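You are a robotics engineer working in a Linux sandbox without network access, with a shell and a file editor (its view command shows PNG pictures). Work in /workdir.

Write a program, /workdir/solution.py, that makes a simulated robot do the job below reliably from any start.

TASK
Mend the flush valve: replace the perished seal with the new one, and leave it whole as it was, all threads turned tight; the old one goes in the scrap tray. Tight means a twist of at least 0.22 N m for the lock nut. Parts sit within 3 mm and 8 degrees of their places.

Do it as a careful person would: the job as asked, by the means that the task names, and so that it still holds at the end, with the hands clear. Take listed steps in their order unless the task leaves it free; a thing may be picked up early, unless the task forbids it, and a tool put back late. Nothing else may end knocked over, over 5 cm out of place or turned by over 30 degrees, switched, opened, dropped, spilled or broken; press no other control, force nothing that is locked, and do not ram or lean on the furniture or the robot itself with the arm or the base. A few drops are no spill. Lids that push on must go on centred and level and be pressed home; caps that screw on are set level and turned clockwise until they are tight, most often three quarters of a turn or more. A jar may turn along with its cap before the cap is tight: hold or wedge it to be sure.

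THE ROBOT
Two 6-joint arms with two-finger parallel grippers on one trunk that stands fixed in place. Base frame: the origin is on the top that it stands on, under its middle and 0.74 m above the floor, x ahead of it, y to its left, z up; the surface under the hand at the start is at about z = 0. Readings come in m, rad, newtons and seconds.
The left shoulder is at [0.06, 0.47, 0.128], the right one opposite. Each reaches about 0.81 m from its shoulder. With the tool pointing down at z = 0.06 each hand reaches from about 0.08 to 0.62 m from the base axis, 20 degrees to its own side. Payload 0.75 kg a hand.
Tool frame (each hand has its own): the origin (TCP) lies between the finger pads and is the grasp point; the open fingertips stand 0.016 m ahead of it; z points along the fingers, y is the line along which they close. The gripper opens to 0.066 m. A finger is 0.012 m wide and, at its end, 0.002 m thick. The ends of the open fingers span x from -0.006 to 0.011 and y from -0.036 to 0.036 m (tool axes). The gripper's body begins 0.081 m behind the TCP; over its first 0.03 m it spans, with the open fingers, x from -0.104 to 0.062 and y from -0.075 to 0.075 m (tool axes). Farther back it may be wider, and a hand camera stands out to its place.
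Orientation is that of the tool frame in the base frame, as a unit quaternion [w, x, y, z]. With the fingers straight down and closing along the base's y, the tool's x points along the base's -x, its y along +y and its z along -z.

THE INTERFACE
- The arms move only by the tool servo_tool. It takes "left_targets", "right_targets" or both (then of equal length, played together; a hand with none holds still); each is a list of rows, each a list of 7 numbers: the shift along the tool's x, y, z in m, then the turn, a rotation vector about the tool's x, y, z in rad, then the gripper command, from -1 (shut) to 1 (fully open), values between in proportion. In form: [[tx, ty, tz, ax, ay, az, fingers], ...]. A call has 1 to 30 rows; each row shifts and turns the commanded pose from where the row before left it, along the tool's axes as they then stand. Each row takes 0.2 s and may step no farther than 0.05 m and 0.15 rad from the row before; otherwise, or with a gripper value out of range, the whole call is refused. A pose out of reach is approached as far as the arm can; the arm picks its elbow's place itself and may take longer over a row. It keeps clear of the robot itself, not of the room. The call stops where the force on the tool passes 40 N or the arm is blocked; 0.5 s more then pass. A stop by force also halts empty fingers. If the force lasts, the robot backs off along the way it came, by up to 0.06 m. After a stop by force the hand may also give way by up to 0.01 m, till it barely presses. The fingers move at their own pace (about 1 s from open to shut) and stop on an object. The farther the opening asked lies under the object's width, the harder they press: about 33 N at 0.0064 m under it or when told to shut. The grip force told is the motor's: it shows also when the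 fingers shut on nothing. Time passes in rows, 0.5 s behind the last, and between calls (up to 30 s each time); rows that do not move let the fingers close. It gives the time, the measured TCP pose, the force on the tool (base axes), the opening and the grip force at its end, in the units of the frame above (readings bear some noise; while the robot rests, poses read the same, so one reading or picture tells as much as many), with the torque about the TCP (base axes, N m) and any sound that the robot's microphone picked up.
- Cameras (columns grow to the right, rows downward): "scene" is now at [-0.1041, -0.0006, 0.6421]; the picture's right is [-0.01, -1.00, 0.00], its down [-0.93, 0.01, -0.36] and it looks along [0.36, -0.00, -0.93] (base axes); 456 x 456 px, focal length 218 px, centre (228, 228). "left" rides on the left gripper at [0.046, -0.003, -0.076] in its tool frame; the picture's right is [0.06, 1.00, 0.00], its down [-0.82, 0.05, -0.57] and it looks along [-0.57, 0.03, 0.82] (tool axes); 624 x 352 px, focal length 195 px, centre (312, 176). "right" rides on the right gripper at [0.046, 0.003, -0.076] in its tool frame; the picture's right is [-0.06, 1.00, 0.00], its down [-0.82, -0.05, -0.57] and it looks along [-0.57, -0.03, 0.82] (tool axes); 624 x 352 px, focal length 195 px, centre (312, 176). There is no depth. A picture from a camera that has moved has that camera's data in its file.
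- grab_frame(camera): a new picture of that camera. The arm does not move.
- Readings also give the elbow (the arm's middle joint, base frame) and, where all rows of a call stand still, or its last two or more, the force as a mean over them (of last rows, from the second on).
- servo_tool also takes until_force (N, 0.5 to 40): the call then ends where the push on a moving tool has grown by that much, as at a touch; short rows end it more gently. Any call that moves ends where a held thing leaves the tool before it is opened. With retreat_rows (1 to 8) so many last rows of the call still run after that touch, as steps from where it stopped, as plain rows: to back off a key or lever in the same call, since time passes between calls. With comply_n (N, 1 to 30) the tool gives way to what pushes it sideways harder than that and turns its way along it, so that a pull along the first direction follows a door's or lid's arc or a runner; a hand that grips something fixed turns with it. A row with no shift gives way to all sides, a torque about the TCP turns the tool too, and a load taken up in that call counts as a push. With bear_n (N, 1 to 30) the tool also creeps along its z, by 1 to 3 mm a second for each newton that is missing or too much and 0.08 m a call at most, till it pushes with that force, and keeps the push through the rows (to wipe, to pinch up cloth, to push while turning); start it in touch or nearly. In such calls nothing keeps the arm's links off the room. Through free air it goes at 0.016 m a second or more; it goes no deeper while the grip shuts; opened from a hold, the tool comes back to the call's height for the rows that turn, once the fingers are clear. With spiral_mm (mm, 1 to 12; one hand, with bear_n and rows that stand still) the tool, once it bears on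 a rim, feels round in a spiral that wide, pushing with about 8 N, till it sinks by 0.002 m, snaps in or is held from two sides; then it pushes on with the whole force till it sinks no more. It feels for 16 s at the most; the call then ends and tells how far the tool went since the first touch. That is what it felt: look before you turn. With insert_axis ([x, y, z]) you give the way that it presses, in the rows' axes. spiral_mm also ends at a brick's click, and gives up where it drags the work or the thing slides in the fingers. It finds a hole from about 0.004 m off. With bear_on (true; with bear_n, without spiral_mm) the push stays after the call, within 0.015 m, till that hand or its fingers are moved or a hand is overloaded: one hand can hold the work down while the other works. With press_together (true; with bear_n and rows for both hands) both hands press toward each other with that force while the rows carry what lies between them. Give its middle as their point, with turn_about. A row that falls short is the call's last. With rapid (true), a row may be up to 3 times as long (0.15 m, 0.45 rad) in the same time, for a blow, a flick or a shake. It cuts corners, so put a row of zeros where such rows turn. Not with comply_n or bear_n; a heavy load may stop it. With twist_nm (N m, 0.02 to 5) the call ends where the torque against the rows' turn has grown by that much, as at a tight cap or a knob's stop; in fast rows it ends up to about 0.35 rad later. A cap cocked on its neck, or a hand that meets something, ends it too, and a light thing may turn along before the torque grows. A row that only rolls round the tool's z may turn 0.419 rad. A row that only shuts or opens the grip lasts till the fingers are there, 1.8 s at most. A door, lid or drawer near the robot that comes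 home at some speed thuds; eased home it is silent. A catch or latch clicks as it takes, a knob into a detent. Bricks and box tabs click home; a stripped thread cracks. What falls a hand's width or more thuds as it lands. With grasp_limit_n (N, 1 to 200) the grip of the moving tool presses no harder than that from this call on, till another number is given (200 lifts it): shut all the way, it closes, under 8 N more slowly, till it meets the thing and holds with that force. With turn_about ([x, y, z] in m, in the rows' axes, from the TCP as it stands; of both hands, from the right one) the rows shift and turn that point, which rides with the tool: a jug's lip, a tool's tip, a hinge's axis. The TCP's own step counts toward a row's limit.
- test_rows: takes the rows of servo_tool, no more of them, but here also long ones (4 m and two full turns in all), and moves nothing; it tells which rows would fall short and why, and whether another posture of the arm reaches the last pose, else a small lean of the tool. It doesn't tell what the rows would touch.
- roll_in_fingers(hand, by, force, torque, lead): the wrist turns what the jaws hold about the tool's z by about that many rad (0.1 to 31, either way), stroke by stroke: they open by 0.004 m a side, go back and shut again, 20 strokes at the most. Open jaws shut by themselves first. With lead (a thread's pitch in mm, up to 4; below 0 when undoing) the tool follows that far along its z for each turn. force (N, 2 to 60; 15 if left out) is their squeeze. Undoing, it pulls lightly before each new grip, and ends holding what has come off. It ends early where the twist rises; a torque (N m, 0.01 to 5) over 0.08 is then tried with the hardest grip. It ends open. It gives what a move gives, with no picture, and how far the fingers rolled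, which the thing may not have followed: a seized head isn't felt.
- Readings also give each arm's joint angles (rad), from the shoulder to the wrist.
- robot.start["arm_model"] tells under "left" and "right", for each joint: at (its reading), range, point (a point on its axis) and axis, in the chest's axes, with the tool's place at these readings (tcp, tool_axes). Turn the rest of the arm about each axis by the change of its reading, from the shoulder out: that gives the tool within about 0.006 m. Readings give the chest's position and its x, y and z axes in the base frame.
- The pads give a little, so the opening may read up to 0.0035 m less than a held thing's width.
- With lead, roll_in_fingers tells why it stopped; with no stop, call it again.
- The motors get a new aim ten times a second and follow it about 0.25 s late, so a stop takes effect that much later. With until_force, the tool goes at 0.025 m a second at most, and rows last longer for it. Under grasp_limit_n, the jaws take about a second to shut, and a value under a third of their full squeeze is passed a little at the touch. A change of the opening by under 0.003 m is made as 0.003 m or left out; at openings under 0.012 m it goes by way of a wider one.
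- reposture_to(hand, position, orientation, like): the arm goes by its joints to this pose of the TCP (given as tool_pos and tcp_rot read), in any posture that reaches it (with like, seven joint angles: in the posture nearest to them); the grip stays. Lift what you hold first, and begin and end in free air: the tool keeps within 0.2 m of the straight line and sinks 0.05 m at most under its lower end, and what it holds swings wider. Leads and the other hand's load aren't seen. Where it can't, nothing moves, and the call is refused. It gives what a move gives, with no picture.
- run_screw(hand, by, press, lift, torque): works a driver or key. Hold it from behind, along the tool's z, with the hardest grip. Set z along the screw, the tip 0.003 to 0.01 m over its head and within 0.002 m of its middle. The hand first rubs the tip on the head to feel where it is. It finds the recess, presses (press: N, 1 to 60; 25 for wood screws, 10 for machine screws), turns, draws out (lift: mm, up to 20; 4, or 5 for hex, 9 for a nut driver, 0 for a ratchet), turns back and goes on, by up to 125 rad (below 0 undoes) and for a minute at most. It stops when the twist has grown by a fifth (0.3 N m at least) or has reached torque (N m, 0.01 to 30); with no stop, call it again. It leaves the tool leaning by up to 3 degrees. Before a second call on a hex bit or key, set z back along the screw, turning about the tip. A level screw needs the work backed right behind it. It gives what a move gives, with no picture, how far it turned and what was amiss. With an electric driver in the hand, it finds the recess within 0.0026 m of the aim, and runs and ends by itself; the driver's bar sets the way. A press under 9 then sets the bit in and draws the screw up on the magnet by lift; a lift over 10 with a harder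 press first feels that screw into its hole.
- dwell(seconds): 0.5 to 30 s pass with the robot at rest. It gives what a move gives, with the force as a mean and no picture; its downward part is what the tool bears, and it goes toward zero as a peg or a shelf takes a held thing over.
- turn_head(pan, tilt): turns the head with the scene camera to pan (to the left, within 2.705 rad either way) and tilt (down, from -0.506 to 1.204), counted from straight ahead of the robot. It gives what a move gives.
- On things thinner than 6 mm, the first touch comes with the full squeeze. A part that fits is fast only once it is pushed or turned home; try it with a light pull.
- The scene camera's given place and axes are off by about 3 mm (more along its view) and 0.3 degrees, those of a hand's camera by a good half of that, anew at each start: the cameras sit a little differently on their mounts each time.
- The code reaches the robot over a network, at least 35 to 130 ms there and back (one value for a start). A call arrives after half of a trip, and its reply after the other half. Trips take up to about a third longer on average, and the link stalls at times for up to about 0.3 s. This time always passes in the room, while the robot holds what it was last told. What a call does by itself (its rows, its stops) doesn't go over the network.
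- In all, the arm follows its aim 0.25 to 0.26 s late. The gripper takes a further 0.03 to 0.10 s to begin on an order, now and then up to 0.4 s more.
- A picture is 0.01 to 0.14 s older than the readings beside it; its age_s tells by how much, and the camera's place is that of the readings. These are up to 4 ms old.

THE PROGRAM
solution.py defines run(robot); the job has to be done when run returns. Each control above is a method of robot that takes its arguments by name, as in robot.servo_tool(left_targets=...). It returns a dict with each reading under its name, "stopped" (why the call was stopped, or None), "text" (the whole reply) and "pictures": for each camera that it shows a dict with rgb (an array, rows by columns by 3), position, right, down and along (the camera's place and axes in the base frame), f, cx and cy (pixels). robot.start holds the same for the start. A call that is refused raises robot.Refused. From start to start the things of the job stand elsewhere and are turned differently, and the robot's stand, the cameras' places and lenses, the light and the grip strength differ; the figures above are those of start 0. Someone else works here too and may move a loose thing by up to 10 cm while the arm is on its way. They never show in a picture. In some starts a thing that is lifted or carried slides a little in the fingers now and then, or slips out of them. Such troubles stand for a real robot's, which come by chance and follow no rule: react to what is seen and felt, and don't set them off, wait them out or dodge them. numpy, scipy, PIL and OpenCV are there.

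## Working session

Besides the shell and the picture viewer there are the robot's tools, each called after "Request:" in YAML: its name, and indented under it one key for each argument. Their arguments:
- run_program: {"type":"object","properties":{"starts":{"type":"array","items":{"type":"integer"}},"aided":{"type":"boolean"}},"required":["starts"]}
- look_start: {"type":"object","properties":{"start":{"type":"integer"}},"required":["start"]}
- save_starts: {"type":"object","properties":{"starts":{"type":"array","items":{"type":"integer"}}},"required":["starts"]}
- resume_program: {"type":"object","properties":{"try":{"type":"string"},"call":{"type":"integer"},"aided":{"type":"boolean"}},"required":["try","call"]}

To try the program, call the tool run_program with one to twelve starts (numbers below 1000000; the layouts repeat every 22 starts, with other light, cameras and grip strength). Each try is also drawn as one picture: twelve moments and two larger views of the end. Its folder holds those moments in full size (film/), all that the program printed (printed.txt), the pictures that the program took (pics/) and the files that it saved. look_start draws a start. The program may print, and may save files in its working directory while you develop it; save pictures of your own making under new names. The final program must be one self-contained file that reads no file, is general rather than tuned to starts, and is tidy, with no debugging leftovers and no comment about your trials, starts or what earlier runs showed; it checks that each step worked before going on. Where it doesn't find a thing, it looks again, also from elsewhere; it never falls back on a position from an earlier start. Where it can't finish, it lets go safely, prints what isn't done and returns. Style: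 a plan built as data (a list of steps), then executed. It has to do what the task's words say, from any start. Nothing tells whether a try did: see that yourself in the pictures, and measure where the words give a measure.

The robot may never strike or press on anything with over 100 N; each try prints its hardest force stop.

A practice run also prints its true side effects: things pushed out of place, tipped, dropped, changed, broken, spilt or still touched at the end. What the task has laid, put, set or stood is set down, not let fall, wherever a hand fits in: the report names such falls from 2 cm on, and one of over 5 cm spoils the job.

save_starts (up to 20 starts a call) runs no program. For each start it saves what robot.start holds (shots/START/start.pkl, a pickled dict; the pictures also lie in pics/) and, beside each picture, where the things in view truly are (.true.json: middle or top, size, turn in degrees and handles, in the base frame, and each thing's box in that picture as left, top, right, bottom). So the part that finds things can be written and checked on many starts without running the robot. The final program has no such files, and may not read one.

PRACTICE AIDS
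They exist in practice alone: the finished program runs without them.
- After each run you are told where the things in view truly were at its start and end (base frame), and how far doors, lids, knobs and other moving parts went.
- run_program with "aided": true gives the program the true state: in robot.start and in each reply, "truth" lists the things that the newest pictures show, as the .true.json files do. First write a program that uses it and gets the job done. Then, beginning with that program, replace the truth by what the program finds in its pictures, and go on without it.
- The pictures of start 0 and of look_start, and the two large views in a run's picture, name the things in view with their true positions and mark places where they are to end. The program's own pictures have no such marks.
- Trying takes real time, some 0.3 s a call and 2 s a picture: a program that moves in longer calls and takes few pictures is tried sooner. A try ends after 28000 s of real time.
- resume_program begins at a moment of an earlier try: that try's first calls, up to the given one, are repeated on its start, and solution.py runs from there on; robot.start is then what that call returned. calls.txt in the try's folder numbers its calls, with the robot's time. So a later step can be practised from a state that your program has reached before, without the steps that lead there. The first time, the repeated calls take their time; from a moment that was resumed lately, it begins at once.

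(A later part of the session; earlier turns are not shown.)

```bash
cd /workdir && ls && wc -l src/* && cat src/f_arm.py
```

```text
alltruth.txt
dev
pics
runs
shots
solution.py
src
start0
  120 src/a_head.py
   66 src/b_shapes.py
   54 src/b_sizes.py
  188 src/c_fit.py
   69 src/d_find.py
   43 src/e_belief.py
  350 src/f_arm.py
  194 src/g_bench.py
  657 src/h_job.py
  103 src/z_dev.py
 1844 total


# ---------------------------------------------------------------- the arms

JOINTS = [0, 1, 3, 4, 5, 6]
DEAD_BAND = np.array([5.5, 9.0, 8.5, 2.0, 3.5, 5.0]) / 1000
OPEN = 0.066

# One finger in mm, from its inner face: the edges that the hand's camera sees, and its hull.
FINGER_EDGES = np.array([
    [(8.37, 3.11, 13.81), (17.41, 22.13, -30.51)], [(9.08, 0.15, 15.73), (2.1, 0.01, 15.52)],
    [(-2.17, 0.22, 13.55), (-24.49, 6.31, -47.93)], [(12.27, 8.26, -45.89), (19.29, 9.42, -53.59)],
    [(16.62, 9.1, -55.04), (2.11, 8.53, -55.34)], [(6.8, 4.07, -25.52), (8.1, 8.52, -41.64)]])
FINGER_HULL = np.array([(9, 0, 16), (8, 3, 15), (-3, 0, 15), (-25, 6, -48), (8, 4, -25), (18, 23, -30),
                        (20, 9, -54), (22, 45, -45), (-25, 45, -60)])
FINGERTIP = np.array([(10, 0, 15.5), (0.5, 0, 15.5), (-2.5, 0, 13.5)])

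# Balls (x, y, z, radius) in mm that enclose a finger and the rest of the hand.
FINGER_BALLS = np.array([(4, 2, 9, 7), (1, 6, -8, 11), (-2, 12, -30, 18), (0, 22, -58, 26)])
HAND_BALLS = np.array([(-80, 0, -125, 29), (-40, 0, -110, 29), (0, -48, -105, 27), (0, 0, -108, 27),
                       (0, 48, -105, 27), (44, 0, -95, 19), (0, 0, -155, 40)])


class Trouble(Exception):
    """An attempt went wrong."""


def both_fingers(points, width):
    """Points of one finger, in mm, set out on both fingers at this opening."""
    right = np.array(points, float)
    right[..., 1] += width / 2 / MM
    left = right.copy()
    left[..., 1] *= -1
    return np.concatenate([right, left])


def headroom(tool):
    """How far the hand's body is above the table."""
    return (tool.carry(HAND_BALLS[:, :3] * MM)[:, 2] - HAND_BALLS[:, 3] * MM).min()


class Chain:
    """The kinematics of one arm."""

    def __init__(self, start, hand):
        model, chest = start['arm_model'][hand], np.array(start['chest position'])
        self.at, self.range, points, axes = (np.array(model[key])[JOINTS] for key in ('at', 'range', 'point', 'axis'))
        self.points, self.axes = points + chest, axes / np.linalg.norm(axes, axis=1, keepdims=True)
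        self.tool = Pose(model['tcp'] + chest, squared_up(model['tool_axes']).T)
        self.roll_sense = np.sign(self.axes[5] @ self.tool.R[:, 2])

    def forward(self, q):
        """The tool's pose, its Jacobian and a point on each joint."""
        link, axes, points = Pose(), np.zeros((6, 3)), np.zeros((6, 3))
        for j, (axis, point) in enumerate(zip(self.axes, self.points)):
            axes[j], points[j] = link.R @ axis, link.carry(point)
            swing = turn(axis * (q[j] - self.at[j]))
            link = link @ Pose(point - swing @ point, swing)
        tool = link @ self.tool
        return tool, np.vstack([np.cross(axes, tool.p - points).T, axes.T]), points

    def inverse(self, pose, q):
        for _ in range(30):
            tool, jacobian, _ = self.forward(q)
            miss = pose.minus(tool)
            if norm(miss) < 2e-5:
                return q
            step = np.linalg.solve(jacobian.T @ jacobian + 1e-5 * np.eye(6), jacobian.T @ miss)
            q = q + step * min(1, 0.3 / abs(step).max())
        raise Trouble('a pose is out of reach')

    def radial(self, point):
        return bearing(point - self.points[0])

    def posture(self, pose):
        """The joint angles for a pose, with the elbow up and the wrist bent down."""
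        q = np.array([self.axes[0, 2] * self.radial(pose.p), 0.3, 1.4, 0, 1.4, 0])
        q[5] = self.roll_sense * bearing(self.forward(q)[0].R.T @ pose.R[:, 0])
        q = self.inverse(pose, q)
        q[5] = wrap(q[5])
        within = (q > self.range[:, 0] + 0.08).all() and (q < self.range[:, 1] - 0.08).all()
        if not (within and 0.3 < q[2] < 2.6 and q[4] > 0.35):
            raise Trouble('a pose is awkward for the arm')
        return q

    def loads(self, q):
        """Roughly, the torque of the arm's weight on each joint."""
        tool, jacobian, points = self.forward(q)
        weights = [(1, (points[1] + points[2]) / 2, 9.8), (2, (points[2] + points[4]) / 2, 9.8),
                   (5, (points[4] + tool.p) / 2 - 0.01 * tool.R[:, 0], 8.8)]
        return sum((jacobian[3:].T * np.cross(centre - points, -weight * UP)).sum(1) * (np.arange(6) <= last)
                   for last, centre, weight in weights)


class Arm:
    """An arm whose poses are the true ones as far as they are known, and the camera on its hand.

    The joints stick, so each one is aimed past its goal by half of its dead band; `middle` is how
    far the aim lies from a joint when it rests in the middle of that band.
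    """

    LOCAL = spread(0.0006, 0.0006, 0.003, 0.003)
    JITTER = spread(0.00015, 0.0002, 0.0015, 0.0015)

    def __init__(self, robot, hand, belief):
        self.robot, self.hand, self.belief = robot, hand, belief
        self.chain, self.opening, self.lost = Chain(robot.start, hand), OPEN, {}
        self.read(robot.start)
        self.start_afresh()
        self.held = self.span = self.tilt = self.hold = self.usual_hold = self.first_hold = None
        belief.reset((hand, 'offset'), np.diag([14, 8, 12, 35, 16, 45]) ** 2 / 1e6, [0, 0, 0.01, 0, 0, 0])
        belief.reset((hand, 'flex'), np.diag([1, 1, 2, 6, 4, 2]) ** 2 / 1e6, [0, 0, -0.002, 0, 0.008, 0])
        belief.reset((hand, 'local'), self.LOCAL)
        self.find_mount()

    def start_afresh(self):
        """Counts further rows from where the arm rests, for when its aim isn't known."""
        self.aim, self.command = self.q, self.chain.forward(self.q)[0]
        self.middle, self.fresh = np.zeros(6), True

    def read(self, reply):
        self.q = np.array(reply[self.hand + '_joint angles'])[JOINTS]
        self.force, self.torque = (np.array(reply[self.hand + key]) for key in ('_contact_force', '_ft_torque'))
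        self.width, self.squeeze = reply[self.hand + '_grip_width'], reply[self.hand + '_grip_force']

    def twist(self):
        """The torque against a clockwise roll, friction of the wrist included."""
        return -self.torque @ self.chain.forward(self.q)[0].R[:, 2]

    def find_mount(self):
        """Finds where the camera sits on the hand from the fingers' outline in its first picture."""
        start = self.robot.start
        picture, quaternion = start['pictures'][self.hand], start[self.hand + '_tcp_rot']
        tool = Pose(start[self.hand + '_tool_pos'], Rotation.from_quat(np.roll(quaternion, -1)).as_matrix())
        told = tool.inverse() @ camera_pose(picture)
        fingers = Shape(lines=both_fingers(FINGER_EDGES, self.width), pace=1.5)
        prior = spread(0.002, 0.002, 0.003, 0.003)
        fit = Fit(View(picture, told), [(fingers, 0)], Pose(), carried(prior, -told.p))
        self.camera_seat = fit.pose.inverse() @ told if fit.overall > 0.6 else told
        self.belief.reset((self.hand, 'mount'), spread(0.0004, 0.0007, 0.002, 0.002) if fit.overall > 0.6 else prior)

    # ---- where the hand truly is

    def error(self, q):
        return self.belief[self.hand, 'offset'] + self.belief[self.hand, 'flex'] * self.chain.loads(q)

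    def tool(self):
        return self.chain.forward(self.q + self.error(self.q))[0].nudged(self.belief[self.hand, 'local'])

    def mount(self):
        return self.camera_seat.nudged(self.belief[self.hand, 'mount'])

    def camera(self):
        return self.tool() @ self.mount()

    def grip(self):
        """The held thing's pose in the tool frame."""
        return self.mount() @ self.hold

    def load(self):
        """The held thing's pose."""
        return self.camera() @ self.hold

    def joints(self, pose, near):
        """The readings at which the tool truly has this pose."""
        error = self.error(near)
        true = self.chain.inverse(pose.nudged(-self.belief[self.hand, 'local']), near + error)
        return true - self.error(true - error)

    def slopes(self, point):
        """How this arm's errors displace a thing that its camera sees at `point`."""
        tool, jacobian, _ = self.chain.forward(self.q + self.error(self.q))
        back = -lever(point - tool.p)
        return {(self.hand, 'offset'): back @ jacobian, (self.hand, 'flex'): back @ jacobian * self.chain.loads(self.q),
                (self.hand, 'local'): back,
                (self.hand, 'mount'): -lever(point - self.camera().p) @ block_diag(tool.R, tool.R)}

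    def balls(self, q, width):
        """Balls (x, y, z, radius) that enclose the forearm, the hand and what it holds."""
        tool, _, points = self.chain.forward(q)
        hand = np.vstack([HAND_BALLS, both_fingers(FINGER_BALLS, width)]) * MM
        if self.held:
            rim = arc(SHAPES[self.held].drums[0, 0] - 0.006, 0.006)[0][::6]
            hand = np.vstack([hand, np.c_[self.grip().carry(rim), np.full(len(rim), 0.007)]])
        forearm = np.c_[np.linspace(points[2], points[4], 7), np.full(7, 0.036)]
        return np.vstack([forearm, np.c_[tool.carry(hand[:, :3]), hand[:, 3]]])

    # ---- moving

    def send(self, rows, **options):
        """Plays rows of (shift, turn, opening). Returns why they were stopped, if they were."""
        before = self.q
        rows = [[*map(float, row[:6]), float(np.clip(row[6] / (OPEN / 2) - 1, -1, 1))] for row in rows]
        for first in range(0, len(rows), 30):
            try:
                reply = self.robot.servo_tool(**{self.hand + '_targets': rows[first:first + 30]}, **options)
            except self.robot.Refused as refusal:
                self.start_afresh()
                raise Trouble('a move was refused (%s)' % refusal) from refusal
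            self.read(reply)
            if reply['stopped']:
                break
        keep = np.exp(-norm((self.q - before)[:5]) / 0.8)
        self.belief.loosen((self.hand, 'local'), (1 - keep ** 2) * self.LOCAL, keep)
        if reply['stopped'] or 'out of reach' in reply['text'] or abs(self.aim - self.middle - self.q)[:5].max() > 0.08:
            self.start_afresh()
        if self.held and (self.width < self.span - 0.005 or 'left the tool' in reply['text']):
            name, self.held = self.held, None
            self.lost[name] = self.tool().p
            raise Trouble('the %s slipped out of the fingers' % name)
        return reply['stopped']

    def follow(self, goals, touching=False, **options):
        """Moves the joints through these angles, against their friction."""
        rows, at, way, aim = [], self.q, np.zeros(6), self.q + self.middle
        for goal in goals:
            moves = abs(goal - at) > 0.0012
            way, at = np.where(moves, np.sign(goal - at), way), np.where(moves, goal, at)
            aim = np.where(way != 0, goal + self.middle + way * DEAD_BAND, aim)
            start, step = self.command, self.chain.forward(aim)[0].minus(self.command)
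            count = int(max(norm(step[:3]) / 0.048, norm(step[3:]) / 0.147)) + 1
            for k in range(1, count + 1):
                pose = start.nudged(step * k / count)
                row = self.command.inverse() @ pose
                rows.append([*row.p, *turn_of(row.R), self.opening])
                self.command = pose
        before, self.aim = self.q, aim
        stopped = self.send(rows, **options)
        was, now, wanted = (self.chain.forward(q)[0].p[2] for q in (before, self.q, goals[-1]))
        arrived = abs(now - wanted) < 0.1 * abs(was - wanted)
        unloaded = self.fresh and abs(now - was) > 0.015 and abs(self.force[2]) < 6.5
        if not stopped and (not touching or arrived or unloaded):
            self.learn_middle(self.q - before, way)
        return stopped

    def learn_middle(self, travel, way):
        lag = self.aim - self.q
        trust = 0.9 if self.fresh else min(0.4 + 3 * norm(travel), 0.9)
        moved = (abs(travel) > 0.0015) & (way != 0)
        self.middle = self.middle + trust * moved * (lag - way * DEAD_BAND - self.middle)
        self.middle = np.clip(self.middle, lag - DEAD_BAND - 0.003, lag + DEAD_BAND + 0.003)
        self.fresh = self.fresh and not moved[1:3].all()

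    def move(self, *poses, pace=0.03, touching=False, **options):
        """Takes the tool in straight lines through these poses, by `pace` in each row at most."""
        goals, here, q = [], self.tool(), self.q
        for pose in poses:
            way = pose.minus(here)
            count = int(max(norm(way[:3]) / pace, norm(way[3:]) / 0.13)) + 1
            for k in range(1, count + 1):
                q = self.joints(here.nudged(way * k / count), q)
                goals.append(q)
            here = pose
        return self.follow(goals, touching, **options)

    def blocked(self, goal):
        """Whether something keeps the tool from this pose."""
        miss = self.tool().p - goal.p
        return norm(miss) > 0.015 or miss[2] > 0.006 and self.force[2] > 13

    def settle(self, goal, tip=(0, 0, 0), within=0.0006):
        """Corrects until the point `tip` of the tool lies where the goal has it; the wrist does the fine work."""
        for count in range(6):
            tool = self.tool()
            point = tool.carry(np.array(tip))
            miss = goal.carry(np.array(tip)) - point
            level = abs(miss[2]) < 0.0018 and norm(goal.minus(tool)[3:5]) < 0.016
            if level and norm(miss[:2]) < within + 0.00015 * count:
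                return
            if level and norm(miss[:2]) < 0.0018:
                wrist = (lever(point - tool.p) @ self.chain.forward(self.q)[1])[:2, 3:5]
                step = np.linalg.solve(wrist.T @ wrist + 1e-3 * np.eye(2), wrist.T @ miss[:2])
                self.follow([self.q + np.r_[0, 0, 0, step, 0]])
            elif self.move(goal) or self.blocked(goal):
                raise Trouble('something is in the way of the %s hand' % self.hand)

    def press(self, depth):
        """Aims this far below where the tool rests, which pushes with about 2 N for each mm."""
        return self.move(self.tool() + -depth * UP, touching=True)

    def relax(self):
        self.follow([self.q])

    def roll_angle(self):
        return self.chain.roll_sense * self.q[5]

    def roll(self, angle, pace=0.41, **options):
        """Turns the hand about the tool's z; above zero is clockwise, seen from the wrist."""
        count = int(abs(angle) / pace) + 1
        self.aim = self.aim + np.r_[np.zeros(5), self.chain.roll_sense * angle]
        self.command = self.command @ Pose(R=turn(angle * UP))
        return self.send([[0, 0, 0, 0, 0, angle / count, self.opening]] * count, **options)

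    def set_opening(self, opening):
        self.opening = min(opening, OPEN)
        self.send([[0, 0, 0, 0, 0, 0, self.opening]])

    def take(self, name, pose, tilt=0.0, hardest=False):
        """Shuts the fingers on a part that lies at this pose, the hand being tilted so far from its axis."""
        width, waist, aside = purchase(name, tilt)
        self.set_opening(0.0 if hardest else width - 0.010)
        if self.squeeze < 10 or not -0.0055 < self.width - width < 0.003:
            self.set_opening(width + 0.016)
            raise Trouble('the fingers missed the %s' % name)
        grip = self.tool().inverse() @ pose
        grip.p[1] -= grip.carry(waist * UP)[1] + aside
        self.held, self.span, self.tilt = name, self.width, tilt
        self.hold = self.usual_hold = self.first_hold = self.mount().inverse() @ grip

    def askew(self):
        """Whether the held part has slid or swung in the fingers by more than can be made up for."""
        change = self.first_hold.inverse() @ self.hold
        return norm(change.p) > 0.008 or change.lean() > 8 * DEG

    def let_go(self):
        name, self.held = self.held, None
        if name:
            self.set_opening(PARTS[name].width + 0.014)

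    # ---- looking

    def look(self, screens=()):
        """A view from the hand with the fingers and their load marked; the load's pose is measured anew."""
        view = View(self.robot.grab_frame(camera=self.hand)['pictures'][self.hand], self.camera())
        view.cover(self.tool(), np.split(both_fingers(FINGER_HULL, self.width) * MM, 2), margin=2)
        if self.held:
            self.measure_load(view, [(SHAPES[self.held], 0), *screens])
            view.cover(self.load(), SHAPES[self.held].hulls())
        return view

    def measure_load(self, view, stack):
        """Fits the held part where it usually is, or else where it may have slid or swung to."""
        tool, usual = self.tool(), view.camera @ self.usual_hold

        def slack(*deviations):
            axes = block_diag(tool.R, tool.R)
            return carried(axes @ np.diag(deviations) ** 2 @ axes.T, usual.p - tool.p)

        fit = Fit(view, stack, usual, slack(0.0015, 0.0006, 0.0015, 0.006, 0.025, 0.006))
        if fit.overall < 0.8 or fit.surprise > 8:
            loose = slack(0.0045, 0.0018, 0.0045, 0.012, 0.04, 0.012)
            slid = max((Fit(view, stack, usual + drop * UP, loose) for drop in np.arange(-0.024, 0.007, 0.006)),
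                       key=lambda each: each.sharpness)
            swung = wide_fit(view, stack, usual, slack(0.003, 0.001, 0.003, 0.01, 0.25, 0.01))
            rival = swung if swung.overall > slid.overall + 0.12 else slid
            if rival.overall > max(0.75, fit.overall - 0.03):
                fit, self.usual_hold = rival, view.camera.inverse() @ rival.pose
        self.debug = fit
        if fit.overall > 0.7:
            self.hold = view.camera.inverse() @ fit.pose
```

```bash
cd /workdir && cat src/h_job.py
```

```text
# ---------------------------------------------------------------- the job

SLANT = 42 * DEG        # at this tilt the hand's body passes the rod while the fingers carry a seal along it
SQUAT_TILTS = np.array([0, -25, 25, -50, 42, -130]) * DEG               # for taking a part that has fallen;
TALL_TILTS = np.array([0, -25, 25, -65, -80, -110, 42, -180]) * DEG     # those past -100 come from below it
SWING = 2.9             # how far the hand rolls to either side
FLAT = 30 * DEG         # from one flat of the nut to the next
TIGHT = 0.22            # N m
WRIST_FRICTION = 0.15   # N m of the torque reading, at the most
ABOVE_ROD = ROD_TOP + 0.022
PECKS = [0.00055 * np.sqrt(k) * toward(2.4 * k) for k in range(18)]  # an even spiral


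class Job:
    def __init__(self, robot):
        self.robot = robot
        belief = Belief()
        self.bench = Bench(belief)
        self.right, self.left = self.arms = Arm(robot, 'right', belief), Arm(robot, 'left', belief)
        self.tilts_tried = set()

    # ---- getting about

    def other(self, arm):
        return self.left if arm is self.right else self.right

    @staticmethod
    def raised_clear(arm, pose, q, posts):
        """A pose and its joint angles, raised till the arm clears the posts and drawn in where it can't reach."""
        for _ in range(90):
            with suppress(Trouble):
                angles = arm.chain.inverse(pose, q)
                if angles[2] > 0.3:
                    if clearance(arm.balls(angles, arm.width), posts) >= 0.018:
                        return pose, angles
                    pose, q = pose + 0.005 * UP, angles
                    continue
            pose = pose + -0.005 * toward(arm.chain.radial(pose.p))
        raise Trouble('the %s hand finds no way' % arm.hand)

    def travel(self, arm, goal):
        """Takes the hand to a pose on a low way that clears everything, leaving and arriving vertically."""
        start, last = arm.tool(), arm.chain.posture(goal)
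        if norm(flat(goal.p - start.p)) < 0.012 and norm(goal.minus(start)[3:]) < 0.1:
            arm.move(goal)
            return
        posts = self.bench.posts() + [LOW_THINGS]
        count = int(max(norm(flat(goal.p - start.p)) / 0.025, norm(last - arm.q) / 0.15)) + 1
        way, q = [], arm.q
        for share in np.linspace(0, 1, count + 1):
            place = flat(start.p + share * (goal.p - start.p)) + min(start.p[2], goal.p[2]) * UP
            between = arm.chain.forward(arm.q + share * (last - arm.q))[0]
            pose = Pose(place, turn((arm.chain.radial(place) - arm.chain.radial(between.p)) * UP) @ between.R)
            pose, q = self.raised_clear(arm, pose, q, posts)
            way.append(pose)
        floor = np.array([pose.p[2] for pose in way])
        floor[[0, -1]] = np.maximum(floor[[0, -1]], (start.p[2], goal.p[2]))
        apart = abs(np.arange(count + 1)[:, None] - np.arange(count + 1))
        heights = (floor - 0.04 * np.maximum(apart - 1, 0)).max(1)
        way = [Pose(flat(pose.p) + z * UP, pose.R) for pose, z in zip(way, heights)]
        way[0], way[-1] = Pose(way[0].p, start.R), Pose(way[-1].p, goal.R)
        if arm.move(*way, goal, pace=0.03 if arm.held else 0.04):
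            raise Trouble('the %s hand met something on its way' % arm.hand)

    def withdraw(self, arm):
        place = arm.chain.points[0] * (1, 0.9, 0) + (0.24, 0, 0.32)
        if norm(arm.tool().p - place) > 0.12:
            self.travel(arm, Pose(place, hand_axes(arm.chain.radial(place))))

    def rise(self, arm, height):
        tool = arm.tool()
        if tool.p[2] < height - 0.005:
            arm.move(Pose(flat(tool.p) + height * UP, tool.R))

    def stance(self, arm, pose_for, heading, without, turns=range(-180, 180, 15), ample=0.03):
        """The heading near this one at which the arm has most room for a pose, and that room."""
        posts, best = self.bench.posts(without) + [MAST], (-np.inf, None, None)
        for extra in sorted(np.array(turns) * DEG, key=abs):
            if ample - 0.006 * abs(extra) <= best[0]:
                break
            pose = pose_for(heading + extra)
            if headroom(pose) < 0.006:
                continue
            try:
                q = arm.chain.posture(pose)
                arm.chain.posture(pose + 0.06 * UP)
            except Trouble:
                continue
            room = clearance(arm.balls(q, OPEN), posts)
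            merit = min(room, ample) - 0.006 * abs(extra)
            if merit > best[0]:
                best = merit, heading + extra, room
        if best[1] is None:
            raise Trouble('the %s hand cannot get there' % arm.hand)
        return best[1:]

    # ---- finding

    def scene(self, pan=0.0):
        self.robot.turn_head(pan=pan, tilt=1.2)
        picture = self.robot.grab_frame(camera='scene')['pictures']['scene']
        return View(picture, camera_pose(picture))

    def look(self, arm):
        threaded = arm.held and self.on_rod(arm)
        return arm.look(self.bench.screens(arm.held, arm.load().p[2]) if threaded else ())

    def look_from(self, arm, place, tilt=0.0):
        heading, room = self.stance(arm, lambda h: Pose(place, hand_axes(h, tilt)), arm.chain.radial(place), ())
        if room < 0.012:
            raise Trouble('there is no room for the %s hand' % arm.hand)
        self.withdraw(self.other(arm))
        self.travel(arm, Pose(place, hand_axes(heading, tilt)))
        return self.look(arm)

    def views_over(self, place, heights, tilt=0.0):
        """Views down on a place from the hand that is nearer, from those heights that it can get to."""
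        arm = self.right if norm(flat(place) - SHOULDERS['right']) < 0.56 else self.left
        for height in heights:
            with suppress(Trouble):
                yield self.look_from(arm, flat(place) + height * UP, tilt)

    def outlooks(self, last):
        """Pairs of a view and an area: around the place where a thing last was, then all over the table."""
        for view in self.views_over(last, [0.24]) if last is not None else ():
            yield view, distances(last) < 0.16
        for pan in (0.0, -0.6, 0.6):
            for arm in self.arms:
                self.withdraw(arm)
            yield self.scene(pan), True
        for place in ((0.3, -0.35), (0.15, -0.27), (0.26, -0.15), (0.02, -0.25), (0.28, 0.2)):
            for view in self.views_over(place, [0.26], 0.3):
                yield view, True

    def examine(self, name):
        """Looks down on a part from nearby to see how it lies."""
        height = PARTS[name].height
        place = self.bench.pose(name).carry(height / 2 * UP)
        return any(self.bench.search(view, name, distances(place) < 0.12)
                   for view in self.views_over(place, (0.07 + height, 0.13 + height, 0.24)))

    def seek(self, name):
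        bench = self.bench
        last = bench.pose(name).p if name in bench.anchors else {**self.right.lost, **self.left.lost}.get(name)
        for view, area in self.outlooks(last if name in PARTS else None):
            if bench.search(view, name, area) and (name not in PARTS or self.examine(name)):
                return
        if name in PARTS:
            bench.forget(name)
        raise Trouble('the %s was not found' % name)

    def approach(self, arm, name, pose_for):
        """Takes the hand to a pose near a thing and sees it from there, wherever it has got to."""
        for _ in range(6):
            if name not in self.bench.anchors:
                self.seek(name)
            self.withdraw(self.other(arm))
            self.travel(arm, pose_for())
            view = self.look(arm)
            if self.bench.sight(arm, view, name):
                if norm(pose_for().p - arm.tool().p) < 0.012:
                    return view
            elif not self.bench.search(view, name, distances(self.bench.pose(name).p) < 0.15):
                self.seek(name)
        raise Trouble('the %s could not be made out' % name)

    def check(self, arm, name):
        view = self.look(arm)
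        if not self.bench.sight(arm, view, name):
            raise Trouble('the %s is not where it was' % name)
        return view

    def look_down_rod(self):
        arm = self.right

        def pose_for():
            top = self.bench.pose('stand').carry((ROD_TOP + 0.045) * UP)
            heading, _ = self.stance(arm, lambda h: Pose(top, hand_axes(h)), arm.chain.radial(top), ['stand'])
            return Pose(top, hand_axes(heading))

        return self.approach(arm, 'stand', pose_for)

    # ---- picking and putting

    def grasp(self, name, heading, tilt):
        """The tool's pose for taking a part where it lies, tilted this far from the part's axis."""
        pose, part = self.bench.pose(name), PARTS[name]
        axes = pose.tipping() @ hand_axes(heading, tilt)
        if tilt:
            _, height, aside = purchase(name, tilt)
            waist = pose.carry(height * UP) + aside * axes[:, 1]
            low = waist[2] - self.bench.ground(name) < 0.011
            return Pose(waist - axes @ ((0.0005, 0, 0.0125) if low else (0.003, 0, 0.008)), axes)
        return Pose(pose.carry(part.grip * UP) - axes[:, 0] * (0.005 if part.height < 0.01 else 0), axes)

    def choose_grasp(self, arm, name, wanted, shunned):
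        """Heading and tilt for taking a part: the tilt that is wanted, unless the way it lies forbids it."""
        pose, on_rod = self.bench.pose(name), name in self.bench.built
        askance = 0.13 < pose.lean() < 150 * DEG
        fingertips, floor = both_fingers(FINGERTIP, OPEN) * MM, self.bench.ground(name) - 0.0035
        others = sorted(TALL_TILTS if PARTS[name].height > 0.05 else SQUAT_TILTS, key=shunned.__contains__)
        choices = []
        for tilt in [wanted] * (pose.lean() < 0.13) + others * (not on_rod):
            heading = bearing(pose.R[:, 2]) if askance else arm.chain.radial(pose.p) - (np.pi / 2 if tilt else 0)
            turns = [a for a in range(-180, 180, 15) if not askance or abs(np.sin(a * DEG) * np.sin(pose.lean())) < 0.4
                     and self.grasp(name, heading + a * DEG, tilt).carry(fingertips)[:, 2].min() > floor]
            beyond = 0.06 * (on_rod and not tilt)
            with suppress(Trouble):
                heading, room = self.stance(arm, lambda h: self.grasp(name, h, tilt) + beyond * toward(h), heading,
                                            ['stand' if on_rod else name], turns)
                choices.append((room, heading, tilt))
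                if room > 0.003:
                    break
        if not choices or max(choices)[0] < -0.008:
            raise Trouble('the %s hand cannot get at the %s' % (arm.hand, name))
        return max(choices)[1:]

    def reach_for(self, arm, name, wanted=0.0):
        """Brings the open fingers round a part. Returns the tilt that the hand has to it."""
        bench, on_rod, shunned = self.bench, name in self.bench.built, set(self.tilts_tried)
        thing = 'stand' if on_rod else name
        heading = tilt = None

        def hover():
            nonlocal heading, tilt
            heading, tilt = self.choose_grasp(arm, name, wanted, shunned)
            self.tilts_tried.add(tilt)
            grasp = self.grasp(name, heading, tilt)
            return grasp + max(0.045, (ROD_TOP + 0.042 - grasp.p[2]) * on_rod) * UP

        arm.opening = min(PARTS[name].width + 0.03, OPEN)
        self.approach(arm, thing, hover)
        for height in (0.15, 0.08, 0.02) if on_rod and tilt else (0.025,):
            if self.grasp(name, heading, tilt).p[2] + height < arm.tool().p[2]:
                arm.move(self.grasp(name, heading, tilt) + height * UP, pace=0.02)
                self.check(arm, thing)
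        goal = self.grasp(name, heading, tilt)
        if arm.move(goal, pace=0.012) or arm.blocked(goal):
            raise Trouble('the fingers do not get round the %s' % name)
        if bench.pose(name).carry(PARTS[name].waist * UP)[2] < bench.ground(name) + 0.0055 and 'seal' in name:
            arm.press(max(arm.tool().p[2] - goal.p[2] - 0.0005, 0.0015))
        else:
            self.check(arm, thing)
            arm.settle(self.grasp(name, heading, tilt), within=0.0008)
        return tilt

    def seize(self, arm, name, wanted=0.0):
        if arm.held != name:
            tilt = self.reach_for(arm, name, wanted)
            arm.take(name, self.bench.pose(name), tilt)

    def pick(self, arm, name, tilt=0.0):
        """Takes a part at this tilt and lifts it. One that can only be taken otherwise is stood in the open first."""
        for _ in range(4):
            self.seize(arm, name, tilt)
            if arm.tilt == tilt:
                self.lift(arm)
                return
            self.park(arm)
        raise Trouble('the %s cannot be taken' % name)

    def lift(self, arm):
        """Lifts the held part clear of what it sat on."""
        bench, name, start = self.bench, arm.held, arm.load().p
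        bench.forget(name)
        self.tilts_tried.clear()
        if not self.on_rod(arm):
            if name == 'new seal' and abs(start[2] - PEG_SHOULDER) < 0.005:
                bench.peg = start
            arm.move(arm.tool() + 0.03 * UP, pace=0.01)
            self.look(arm)
            return
        bench.belief.loosen('stand', SETTLED * 0.2)
        for stride in [0.02] + [0.04 if arm.tilt else 0.2] * 7:
            height = min(arm.load().p[2] + stride, ABOVE_ROD)
            arm.move(self.over_rod(arm, height), pace=0.006 if arm.tilt else 0.01)
            if arm.load().p[2] < height - 0.006:
                arm.relax()
                raise Trouble('the %s sticks on the rod' % name)
            view = self.look(arm)
            if arm.load().p[2] > ABOVE_ROD - 0.008:
                return
            if arm.tilt:
                bench.sight(arm, view, 'stand')
        raise Trouble('the %s does not come off the rod' % name)

    def on_rod(self, arm):
        foot = arm.load().p
        return norm(flat(foot - self.bench.pose('stand').p)) < 0.012 and foot[2] < ABOVE_ROD - 0.008

    def over_rod(self, arm, height, aside=0.0):
        """The tool's pose, turned as it is, that has the held part's foot on the rod's axis."""
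        return arm.tool() + (self.bench.pose('stand').carry(height * UP) + aside - arm.load().p)

    @staticmethod
    def carrying(arm, foot, heading):
        """The tool's pose that has the held part's foot here, and rights the part if it leans a little."""
        axes, grip, shape = hand_axes(heading, arm.tilt), arm.grip(), SHAPES[arm.held]
        if arm.tilt < -100 * DEG:   # held from below, it goes on its side to be taken anew
            return shape.rested(foot, hand_axes(heading, arm.tilt + shape.lying()) @ grip.R) @ grip.inverse()
        righting = np.cross(axes @ grip.R[:, 2], UP)
        limit = 3 * DEG if arm.tilt and PARTS[arm.held].height < 0.01 else 8 * DEG
        axes = turn(righting / max(norm(righting) / limit, 1)) @ axes
        return Pose(foot - axes @ grip.p, axes)
< truncated lines 307-318 >
        if arm.tool().p[2] > goal.p[2] + 0.010:
            self.bench.room[distances(foot) < 0.04] /= 10
            raise Trouble('something is in the way of the %s' % name)
        load = arm.load()
        if load.lean() < 1:
            self.bench.lay(name, upright(flat(load.p) + foot[2] * UP, load.yaw()), spread(0.003, 0.0003, 0.003, 0))
        else:
            self.bench.lay(name, load, TUMBLED)
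        arm.let_go()
        arm.move(arm.tool() + 0.035 * (UP if arm.tilt >= 0 else -goal.R[:, 2]), pace=0.015)
        self.check(arm, name)

    def put_aside(self, arm, cost, room):
        """Puts the held part on the bare spot of least cost where there is room for the hand."""
        for spot in self.bench.free_spots(cost, room):
            try:
                heading, spare = self.stance(arm, lambda h: self.carrying(arm, spot, h),
                                             arm.chain.radial(spot) - (np.pi / 2 if arm.tilt > 0 else 0), ())
            except Trouble:
                continue
            if spare > 0.015:
                self.put(arm, spot, heading)
                return
        raise Trouble('there is no room for the %s' % arm.held)

    def park(self, arm):
        """Lifts the held part and puts it down on the arm's side of the stand, well within its reach."""
        self.lift(arm)
        stand, shoulder = self.bench.pose('stand').p, SHOULDERS[arm.hand]
        awkward = np.maximum(abs(distances(shoulder) - 0.335) - 0.095, 0)
        aside = (CELLS[..., 1] - stand[1]) * np.sign(shoulder[1])
        suits = (awkward < 0.06) & (distances(stand) > 0.2) & (aside > 0.13) & (CELLS[..., 0] > 0.12)
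        cost = np.where(suits, distances(stand) + 2 * awkward, np.inf)
        self.put_aside(arm, cost, SHAPES[arm.held].drums[0, 0] + 0.035)

    # ---- working along the rod

    def thread_on(self, arm):
        """Slides the held part down the rod as far as it goes, feeling for the way in where it catches."""
        name, part = arm.held, PARTS[arm.held]

        def above(heading, aside):
            foot = self.bench.pose('stand').carry(ABOVE_ROD * UP)
            return self.carrying(arm, foot + aside * toward(heading), heading)

        def get_past(gate):
            arm.move(self.over_rod(arm, gate + 0.005, offset), pace=0.01)
            self.look(arm)
            foot = self.bench.pose('stand').carry((gate + 0.004) * UP) + offset
            arm.settle(self.carrying(arm, foot, heading), arm.grip().p)
            self.peck(arm, gate, offset)

        heading = self.heading_at_rod(arm, lambda h: above(h, 0.06))
        self.approach(arm, 'stand', lambda: above(heading, 0.075 if arm.tilt else 0.06 if name == 'cage' else 0.045))
        if arm.askew():
            raise Trouble('the %s has shifted in the fingers' % name)
        arm.move(above(heading, 0.0), pace=0.02)
        offset = np.r_[self.bench.play.get('tube', (0, 0)), 0] if name in ('cage', 'float') else np.zeros(3)
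        for gate in part.gates:
            get_past(gate)
        while name != 'nut' and arm.load().p[2] > part.seat + 0.0025:
            height = max(arm.load().p[2] - 0.035, part.seat - 0.002)
            arm.move(self.over_rod(arm, height, offset), pace=0.0045, touching=True, until_force=22)
            if arm.load().p[2] > height + 0.0045:
                self.look(arm)
                if arm.load().p[2] > max(height + 0.0045, part.seat + 0.0025):
                    get_past(arm.load().p[2])
        self.bench.belief.loosen('stand', SETTLED * 0.2)

    def peck(self, arm, gate, offset):
        """Dips the held part at one spot after another till its foot gets below this height."""
        drift, dip = np.zeros(3), 0.006 if arm.held == 'new seal' else 0.0075
        middle = self.over_rod(arm, gate - dip, offset)
        for spot in PECKS:
            low = middle + (spot - drift)
            arm.move(low + (dip + 0.003) * UP, low, pace=0.004, touching=True)
            if arm.load().p[2] < gate - 0.45 * dip:
                return
            drift = (drift + flat(arm.tool().p - low.p)) / 2
        raise Trouble('the %s does not go down the rod' % arm.held)

    def heading_at_rod(self, arm, pose_for):
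        """The heading for putting the held part on, which for a vertical hand turns it as it was on the stand."""
        stand = self.bench.pose('stand')
        if arm.tilt:
            foot = stand.carry(PARTS[arm.held].seat * UP)
            across = arm.chain.radial(stand.p) - np.pi / 2
            return self.stance(arm, lambda h: self.carrying(arm, foot, h), across, ['stand'])[0]
        restoring = stand.yaw() - (Pose(R=hand_axes(0.0)) @ arm.grip()).yaw()
        return self.stance(arm, pose_for, restoring, ['stand'], range(-180, 180, 60), ample=0.008)[0]

    # ---- turning the nut

    def grip_nut(self, roll, ahead=0.0):
        """Takes the nut anew with the hand rolled to this angle, `ahead` of the axis of rolling."""
        arm, bench = self.right, self.bench
        if arm.held:
            arm.relax()
            arm.let_go()
        arm.roll(roll - arm.roll_angle())
        if not bench.gauge(self.check(arm, 'stand'), 'nut'):
            raise Trouble('the nut is not on the rod')
        heading = arm.tool().yaw() + np.pi
        arm.settle(self.grasp('nut', heading, 0.0) + ahead * toward(heading), (0, 0, 0.011))
        arm.take('nut', bench.pose('nut'), hardest=True)

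    def turn_nut(self, angle, **options):
        """Turns the held nut; above zero is down the thread. Returns why it was stopped, if it was."""
        arm = self.right
        before = arm.roll_angle()
        self.bench.belief.loosen('stand', SETTLED)
        stopped = arm.roll(angle, **options)
        self.bench.built['nut'] -= (arm.roll_angle() - before) / (2 * np.pi) * PITCH
        return stopped

    def turns_lightly(self):
        self.turn_nut(-0.3)
        return abs(self.right.twist()) < WRIST_FRICTION + 0.08

    def break_free(self):
        """Short strokes, each from a fresh grip, till the nut turns lightly and the stand stays."""
        arm, bench, depth = self.right, self.bench, 0.0015
        for count in range(10):
            self.grip_nut(SWING - 0.3 * count, ahead=0.002)
            yaw = bench.pose('stand').yaw()
            arm.press(depth)
            light = self.turns_lightly() and self.turns_lightly()
            self.check(arm, 'stand')
            turned = wrap(bench.pose('stand').yaw() - yaw)
            if turned > 0.12:
                self.turn_nut(turned, pace=0.06)
                depth = min(depth + 0.004, 0.012)
            arm.relax()
            if light and turned <= 0.12:
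                return
        raise Trouble('the nut does not come loose')

    def comes_off(self):
        arm = self.right
        for _ in range(2):
            height = arm.tool().p[2]
            arm.press(-0.003)
            if arm.tool().p[2] < height + 0.0012 or arm.force[2] < -9.5:
                arm.relax()
                return False
        return True

    # ---- the actions of the plan

    def survey(self, name):
        for arm in self.arms:
            self.withdraw(arm)
        view = self.scene()
        if self.bench.room is None:
            self.bench.room = elbow_room(view)
        if not self.bench.search(view, name):
            self.seek(name)

    def unscrew(self, name):
        arm, bench = self.right, self.bench
        if name not in bench.built:
            return
        self.reach_for(arm, name)
        fallen_back = bench.built[name] > PARTS[name].seat + 0.0065
        if not fallen_back:
            self.break_free()
        for _ in range(14):
            self.grip_nut(SWING)
            if fallen_back and self.comes_off():
                return
            self.turn_nut(-SWING - arm.roll_angle())
            if bench.built[name] > PARTS[name].seat + 0.006 and self.comes_off():
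                return
        raise Trouble('the nut does not come off')

    def take_off(self, name):
        for _ in range(4):
            self.seize(self.right, name)
            self.park(self.right)
            if self.bench.pose(name).lean() < 1:
                return
        raise Trouble('the %s cannot be stood up' % name)

    def bring(self, name, taker, reach):
        """Has the other hand lay a part where both can take it, unless it lies within this reach."""
        bench, giver = self.bench, self.other(taker)
        if name not in (*bench.built, *bench.anchors, giver.held, taker.held):
            self.seek(name)
        if taker.held or name in bench.anchors and norm(flat(bench.pose(name).p) - SHOULDERS[taker.hand]) < reach:
            return
        self.pick(giver, name, giver.tilt if giver.held else SLANT * (name in bench.built))
        suits = ((distances(SHOULDERS[giver.hand]) < 0.66) & (distances(SHOULDERS[taker.hand]) < 0.555)
                 & (elbow_room(self.scene()) >= 0.06))
        self.put_aside(giver, np.where(suits, distances((0.3, 0.0)), np.inf), 0.06)

    def to_left(self, name):
        self.bring(name, self.left, 0.56)

    def to_right(self, name):
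        if name not in self.bench.built:
            self.bring(name, self.right, 0.66)

    def scrap(self, name):
        """Sets a part down in the tray; one that has merely fallen in is taken up and set down again."""
        arm, bench = self.left, self.bench

        def heading():
            tray = bench.pose('tray')
            radial = arm.chain.radial(tray.p)
            return radial + wrap(2 * (tray.yaw() + np.pi / 2 - radial)) / 2

        if not bench.in_tray(name) or arm.lost.pop(name, None) is not None:
            self.pick(arm, name)
            self.approach(arm, 'tray', lambda: self.carrying(arm, bench.pose('tray').p + 0.075 * UP, heading()))
            self.put(arm, flat(bench.pose('tray').p) + TRAY_FLOOR * UP, heading())
        self.withdraw(arm)

    def put_on(self, name):
        arm, bench = self.right, self.bench
        if bench.home(name) or name == 'nut' and name in bench.built:
            return
        self.pick(arm, name, SLANT if name == 'new seal' else 0.0)
        self.thread_on(arm)
        bench.built[name] = arm.load().p[2]
        arm.let_go()
        arm.move(arm.tool() + 0.02 * UP, pace=0.01)
        if not bench.gauge(self.check(arm, 'stand'), name) or not (name == 'nut' or bench.home(name)):
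            raise Trouble('the %s is not home' % name)
        if name != 'nut':
            bench.built[name] = PARTS[name].seat

    def screw_on(self, name):
        arm, bench = self.right, self.bench
        self.reach_for(arm, name)
        for _ in range(14):
            self.grip_nut(-SWING)
            arm.press(0.0025)
            free = min((bench.built[name] - PARTS[name].seat - 0.0008) / PITCH * 2 * np.pi, SWING - arm.roll_angle())
            stopped = free > 0.4 and self.turn_nut(free, twist_nm=0.2)
            if not stopped and SWING - arm.roll_angle() > 0.1:
                stopped = self.turn_nut(SWING - arm.roll_angle(), pace=0.1, twist_nm=0.15)
            if stopped and bench.built[name] < PARTS[name].seat + 0.0015:
                return
        raise Trouble('the nut does not run down the thread')

    def tighten(self, name):
        """Turns the nut on in small steps, by its flats, well past the twist that counts as tight."""
        arm, bench, needed, depth = self.right, self.bench, TIGHT + WRIST_FRICTION, 0.002
        for _ in range(4):
            self.grip_nut(arm.roll_angle() % FLAT, ahead=0.002)
            yaw = bench.pose('stand').yaw()
            arm.press(depth)
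            twists = [0.0, 0.0]
            while len(twists) < 14 and twists[-2] < needed + 0.1:
                self.turn_nut(0.02)
                twists = sorted(twists + [arm.twist()])
            arm.relax()
            arm.let_go()
            if twists[-2] > needed and bench.home(name):
                return
            self.check(arm, 'stand')
            if wrap(yaw - bench.pose('stand').yaw()) > 0.08:
                depth += 0.004
        raise Trouble('the nut does not get tight')

    def inspect(self, name):
        view = self.look_down_rod()
        if not self.bench.gauge(view, name) or not self.bench.home(name):
            raise Trouble('the %s is not home' % name)
        for arm in self.arms:
            self.withdraw(arm)

    # ---- when an attempt has failed

    def recover(self, name):
        """Frees the hands that hold nothing, and finds out whether the part has ended up on the rod."""
        bench = self.bench
        if self.right.held == 'nut' and self.on_rod(self.right) and self.right.load().p[2] < ROD_TOP - 0.003:
            bench.built['nut'] = self.right.load().p[2]
            self.right.let_go()
        for arm in self.arms:
            if not arm.held:
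                arm.set_opening(OPEN)
                self.rise(arm, 0.13)
                continue
            self.look(arm)
            if arm.askew():
                self.park(arm)
        if name not in PARTS or name in bench.anchors or any(arm.held for arm in self.arms):
            return
        bench.forget(name)
        bench.search_rod(self.look_down_rod(), name)

    def give_up(self):
        """Sets down what the hands hold and takes them away."""
        for arm in self.arms:
            with suppress(Trouble):
                if arm.held:
                    self.park(arm)
            with suppress(Trouble):
                arm.let_go()
                self.withdraw(arm)


Step = namedtuple('Step', 'aim thing actions')
PLAN = [
    *[Step('find the ' + name, name, [Job.survey]) for name in ('stand', 'new seal', 'tray')],
    Step('unscrew the nut and take it off', 'nut', [Job.unscrew, Job.to_right, Job.take_off]),
    *[Step('take off the ' + name, name, [Job.to_right, Job.take_off]) for name in ('head', 'float', 'cage', 'tube')],
    Step('put the old seal in the scrap tray', 'old seal', [Job.to_left, Job.scrap]),
    *[Step('put on the ' + name, name, [Job.to_right, Job.put_on])
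      for name in ('new seal', 'tube', 'cage', 'float', 'head')],
    Step('screw the nut on tight', 'nut', [Job.to_right, Job.put_on, Job.screw_on, Job.tighten, Job.inspect]),
]
ATTEMPTS = 6


def carry_out(job, step):
    """Tries a step till it has worked. Every action skips what it finds done already."""
    for attempt in range(ATTEMPTS):
        try:
            if attempt:
                job.recover(step.thing)
            for action in step.actions:
                action(job, step.thing)
            return True
        except Trouble as trouble:
            print('While trying to %s: %s.' % (step.aim, trouble))
    return False


def run(robot):
    job = Job(robot)
    for index, step in enumerate(PLAN):
        if not carry_out(job, step):
            job.give_up()
            print('Not done:', '; '.join(left.aim for left in PLAN[index:]) + '.')
            return
    print('The valve has its new seal and its nut is tight; the old seal is in the scrap tray.')
```

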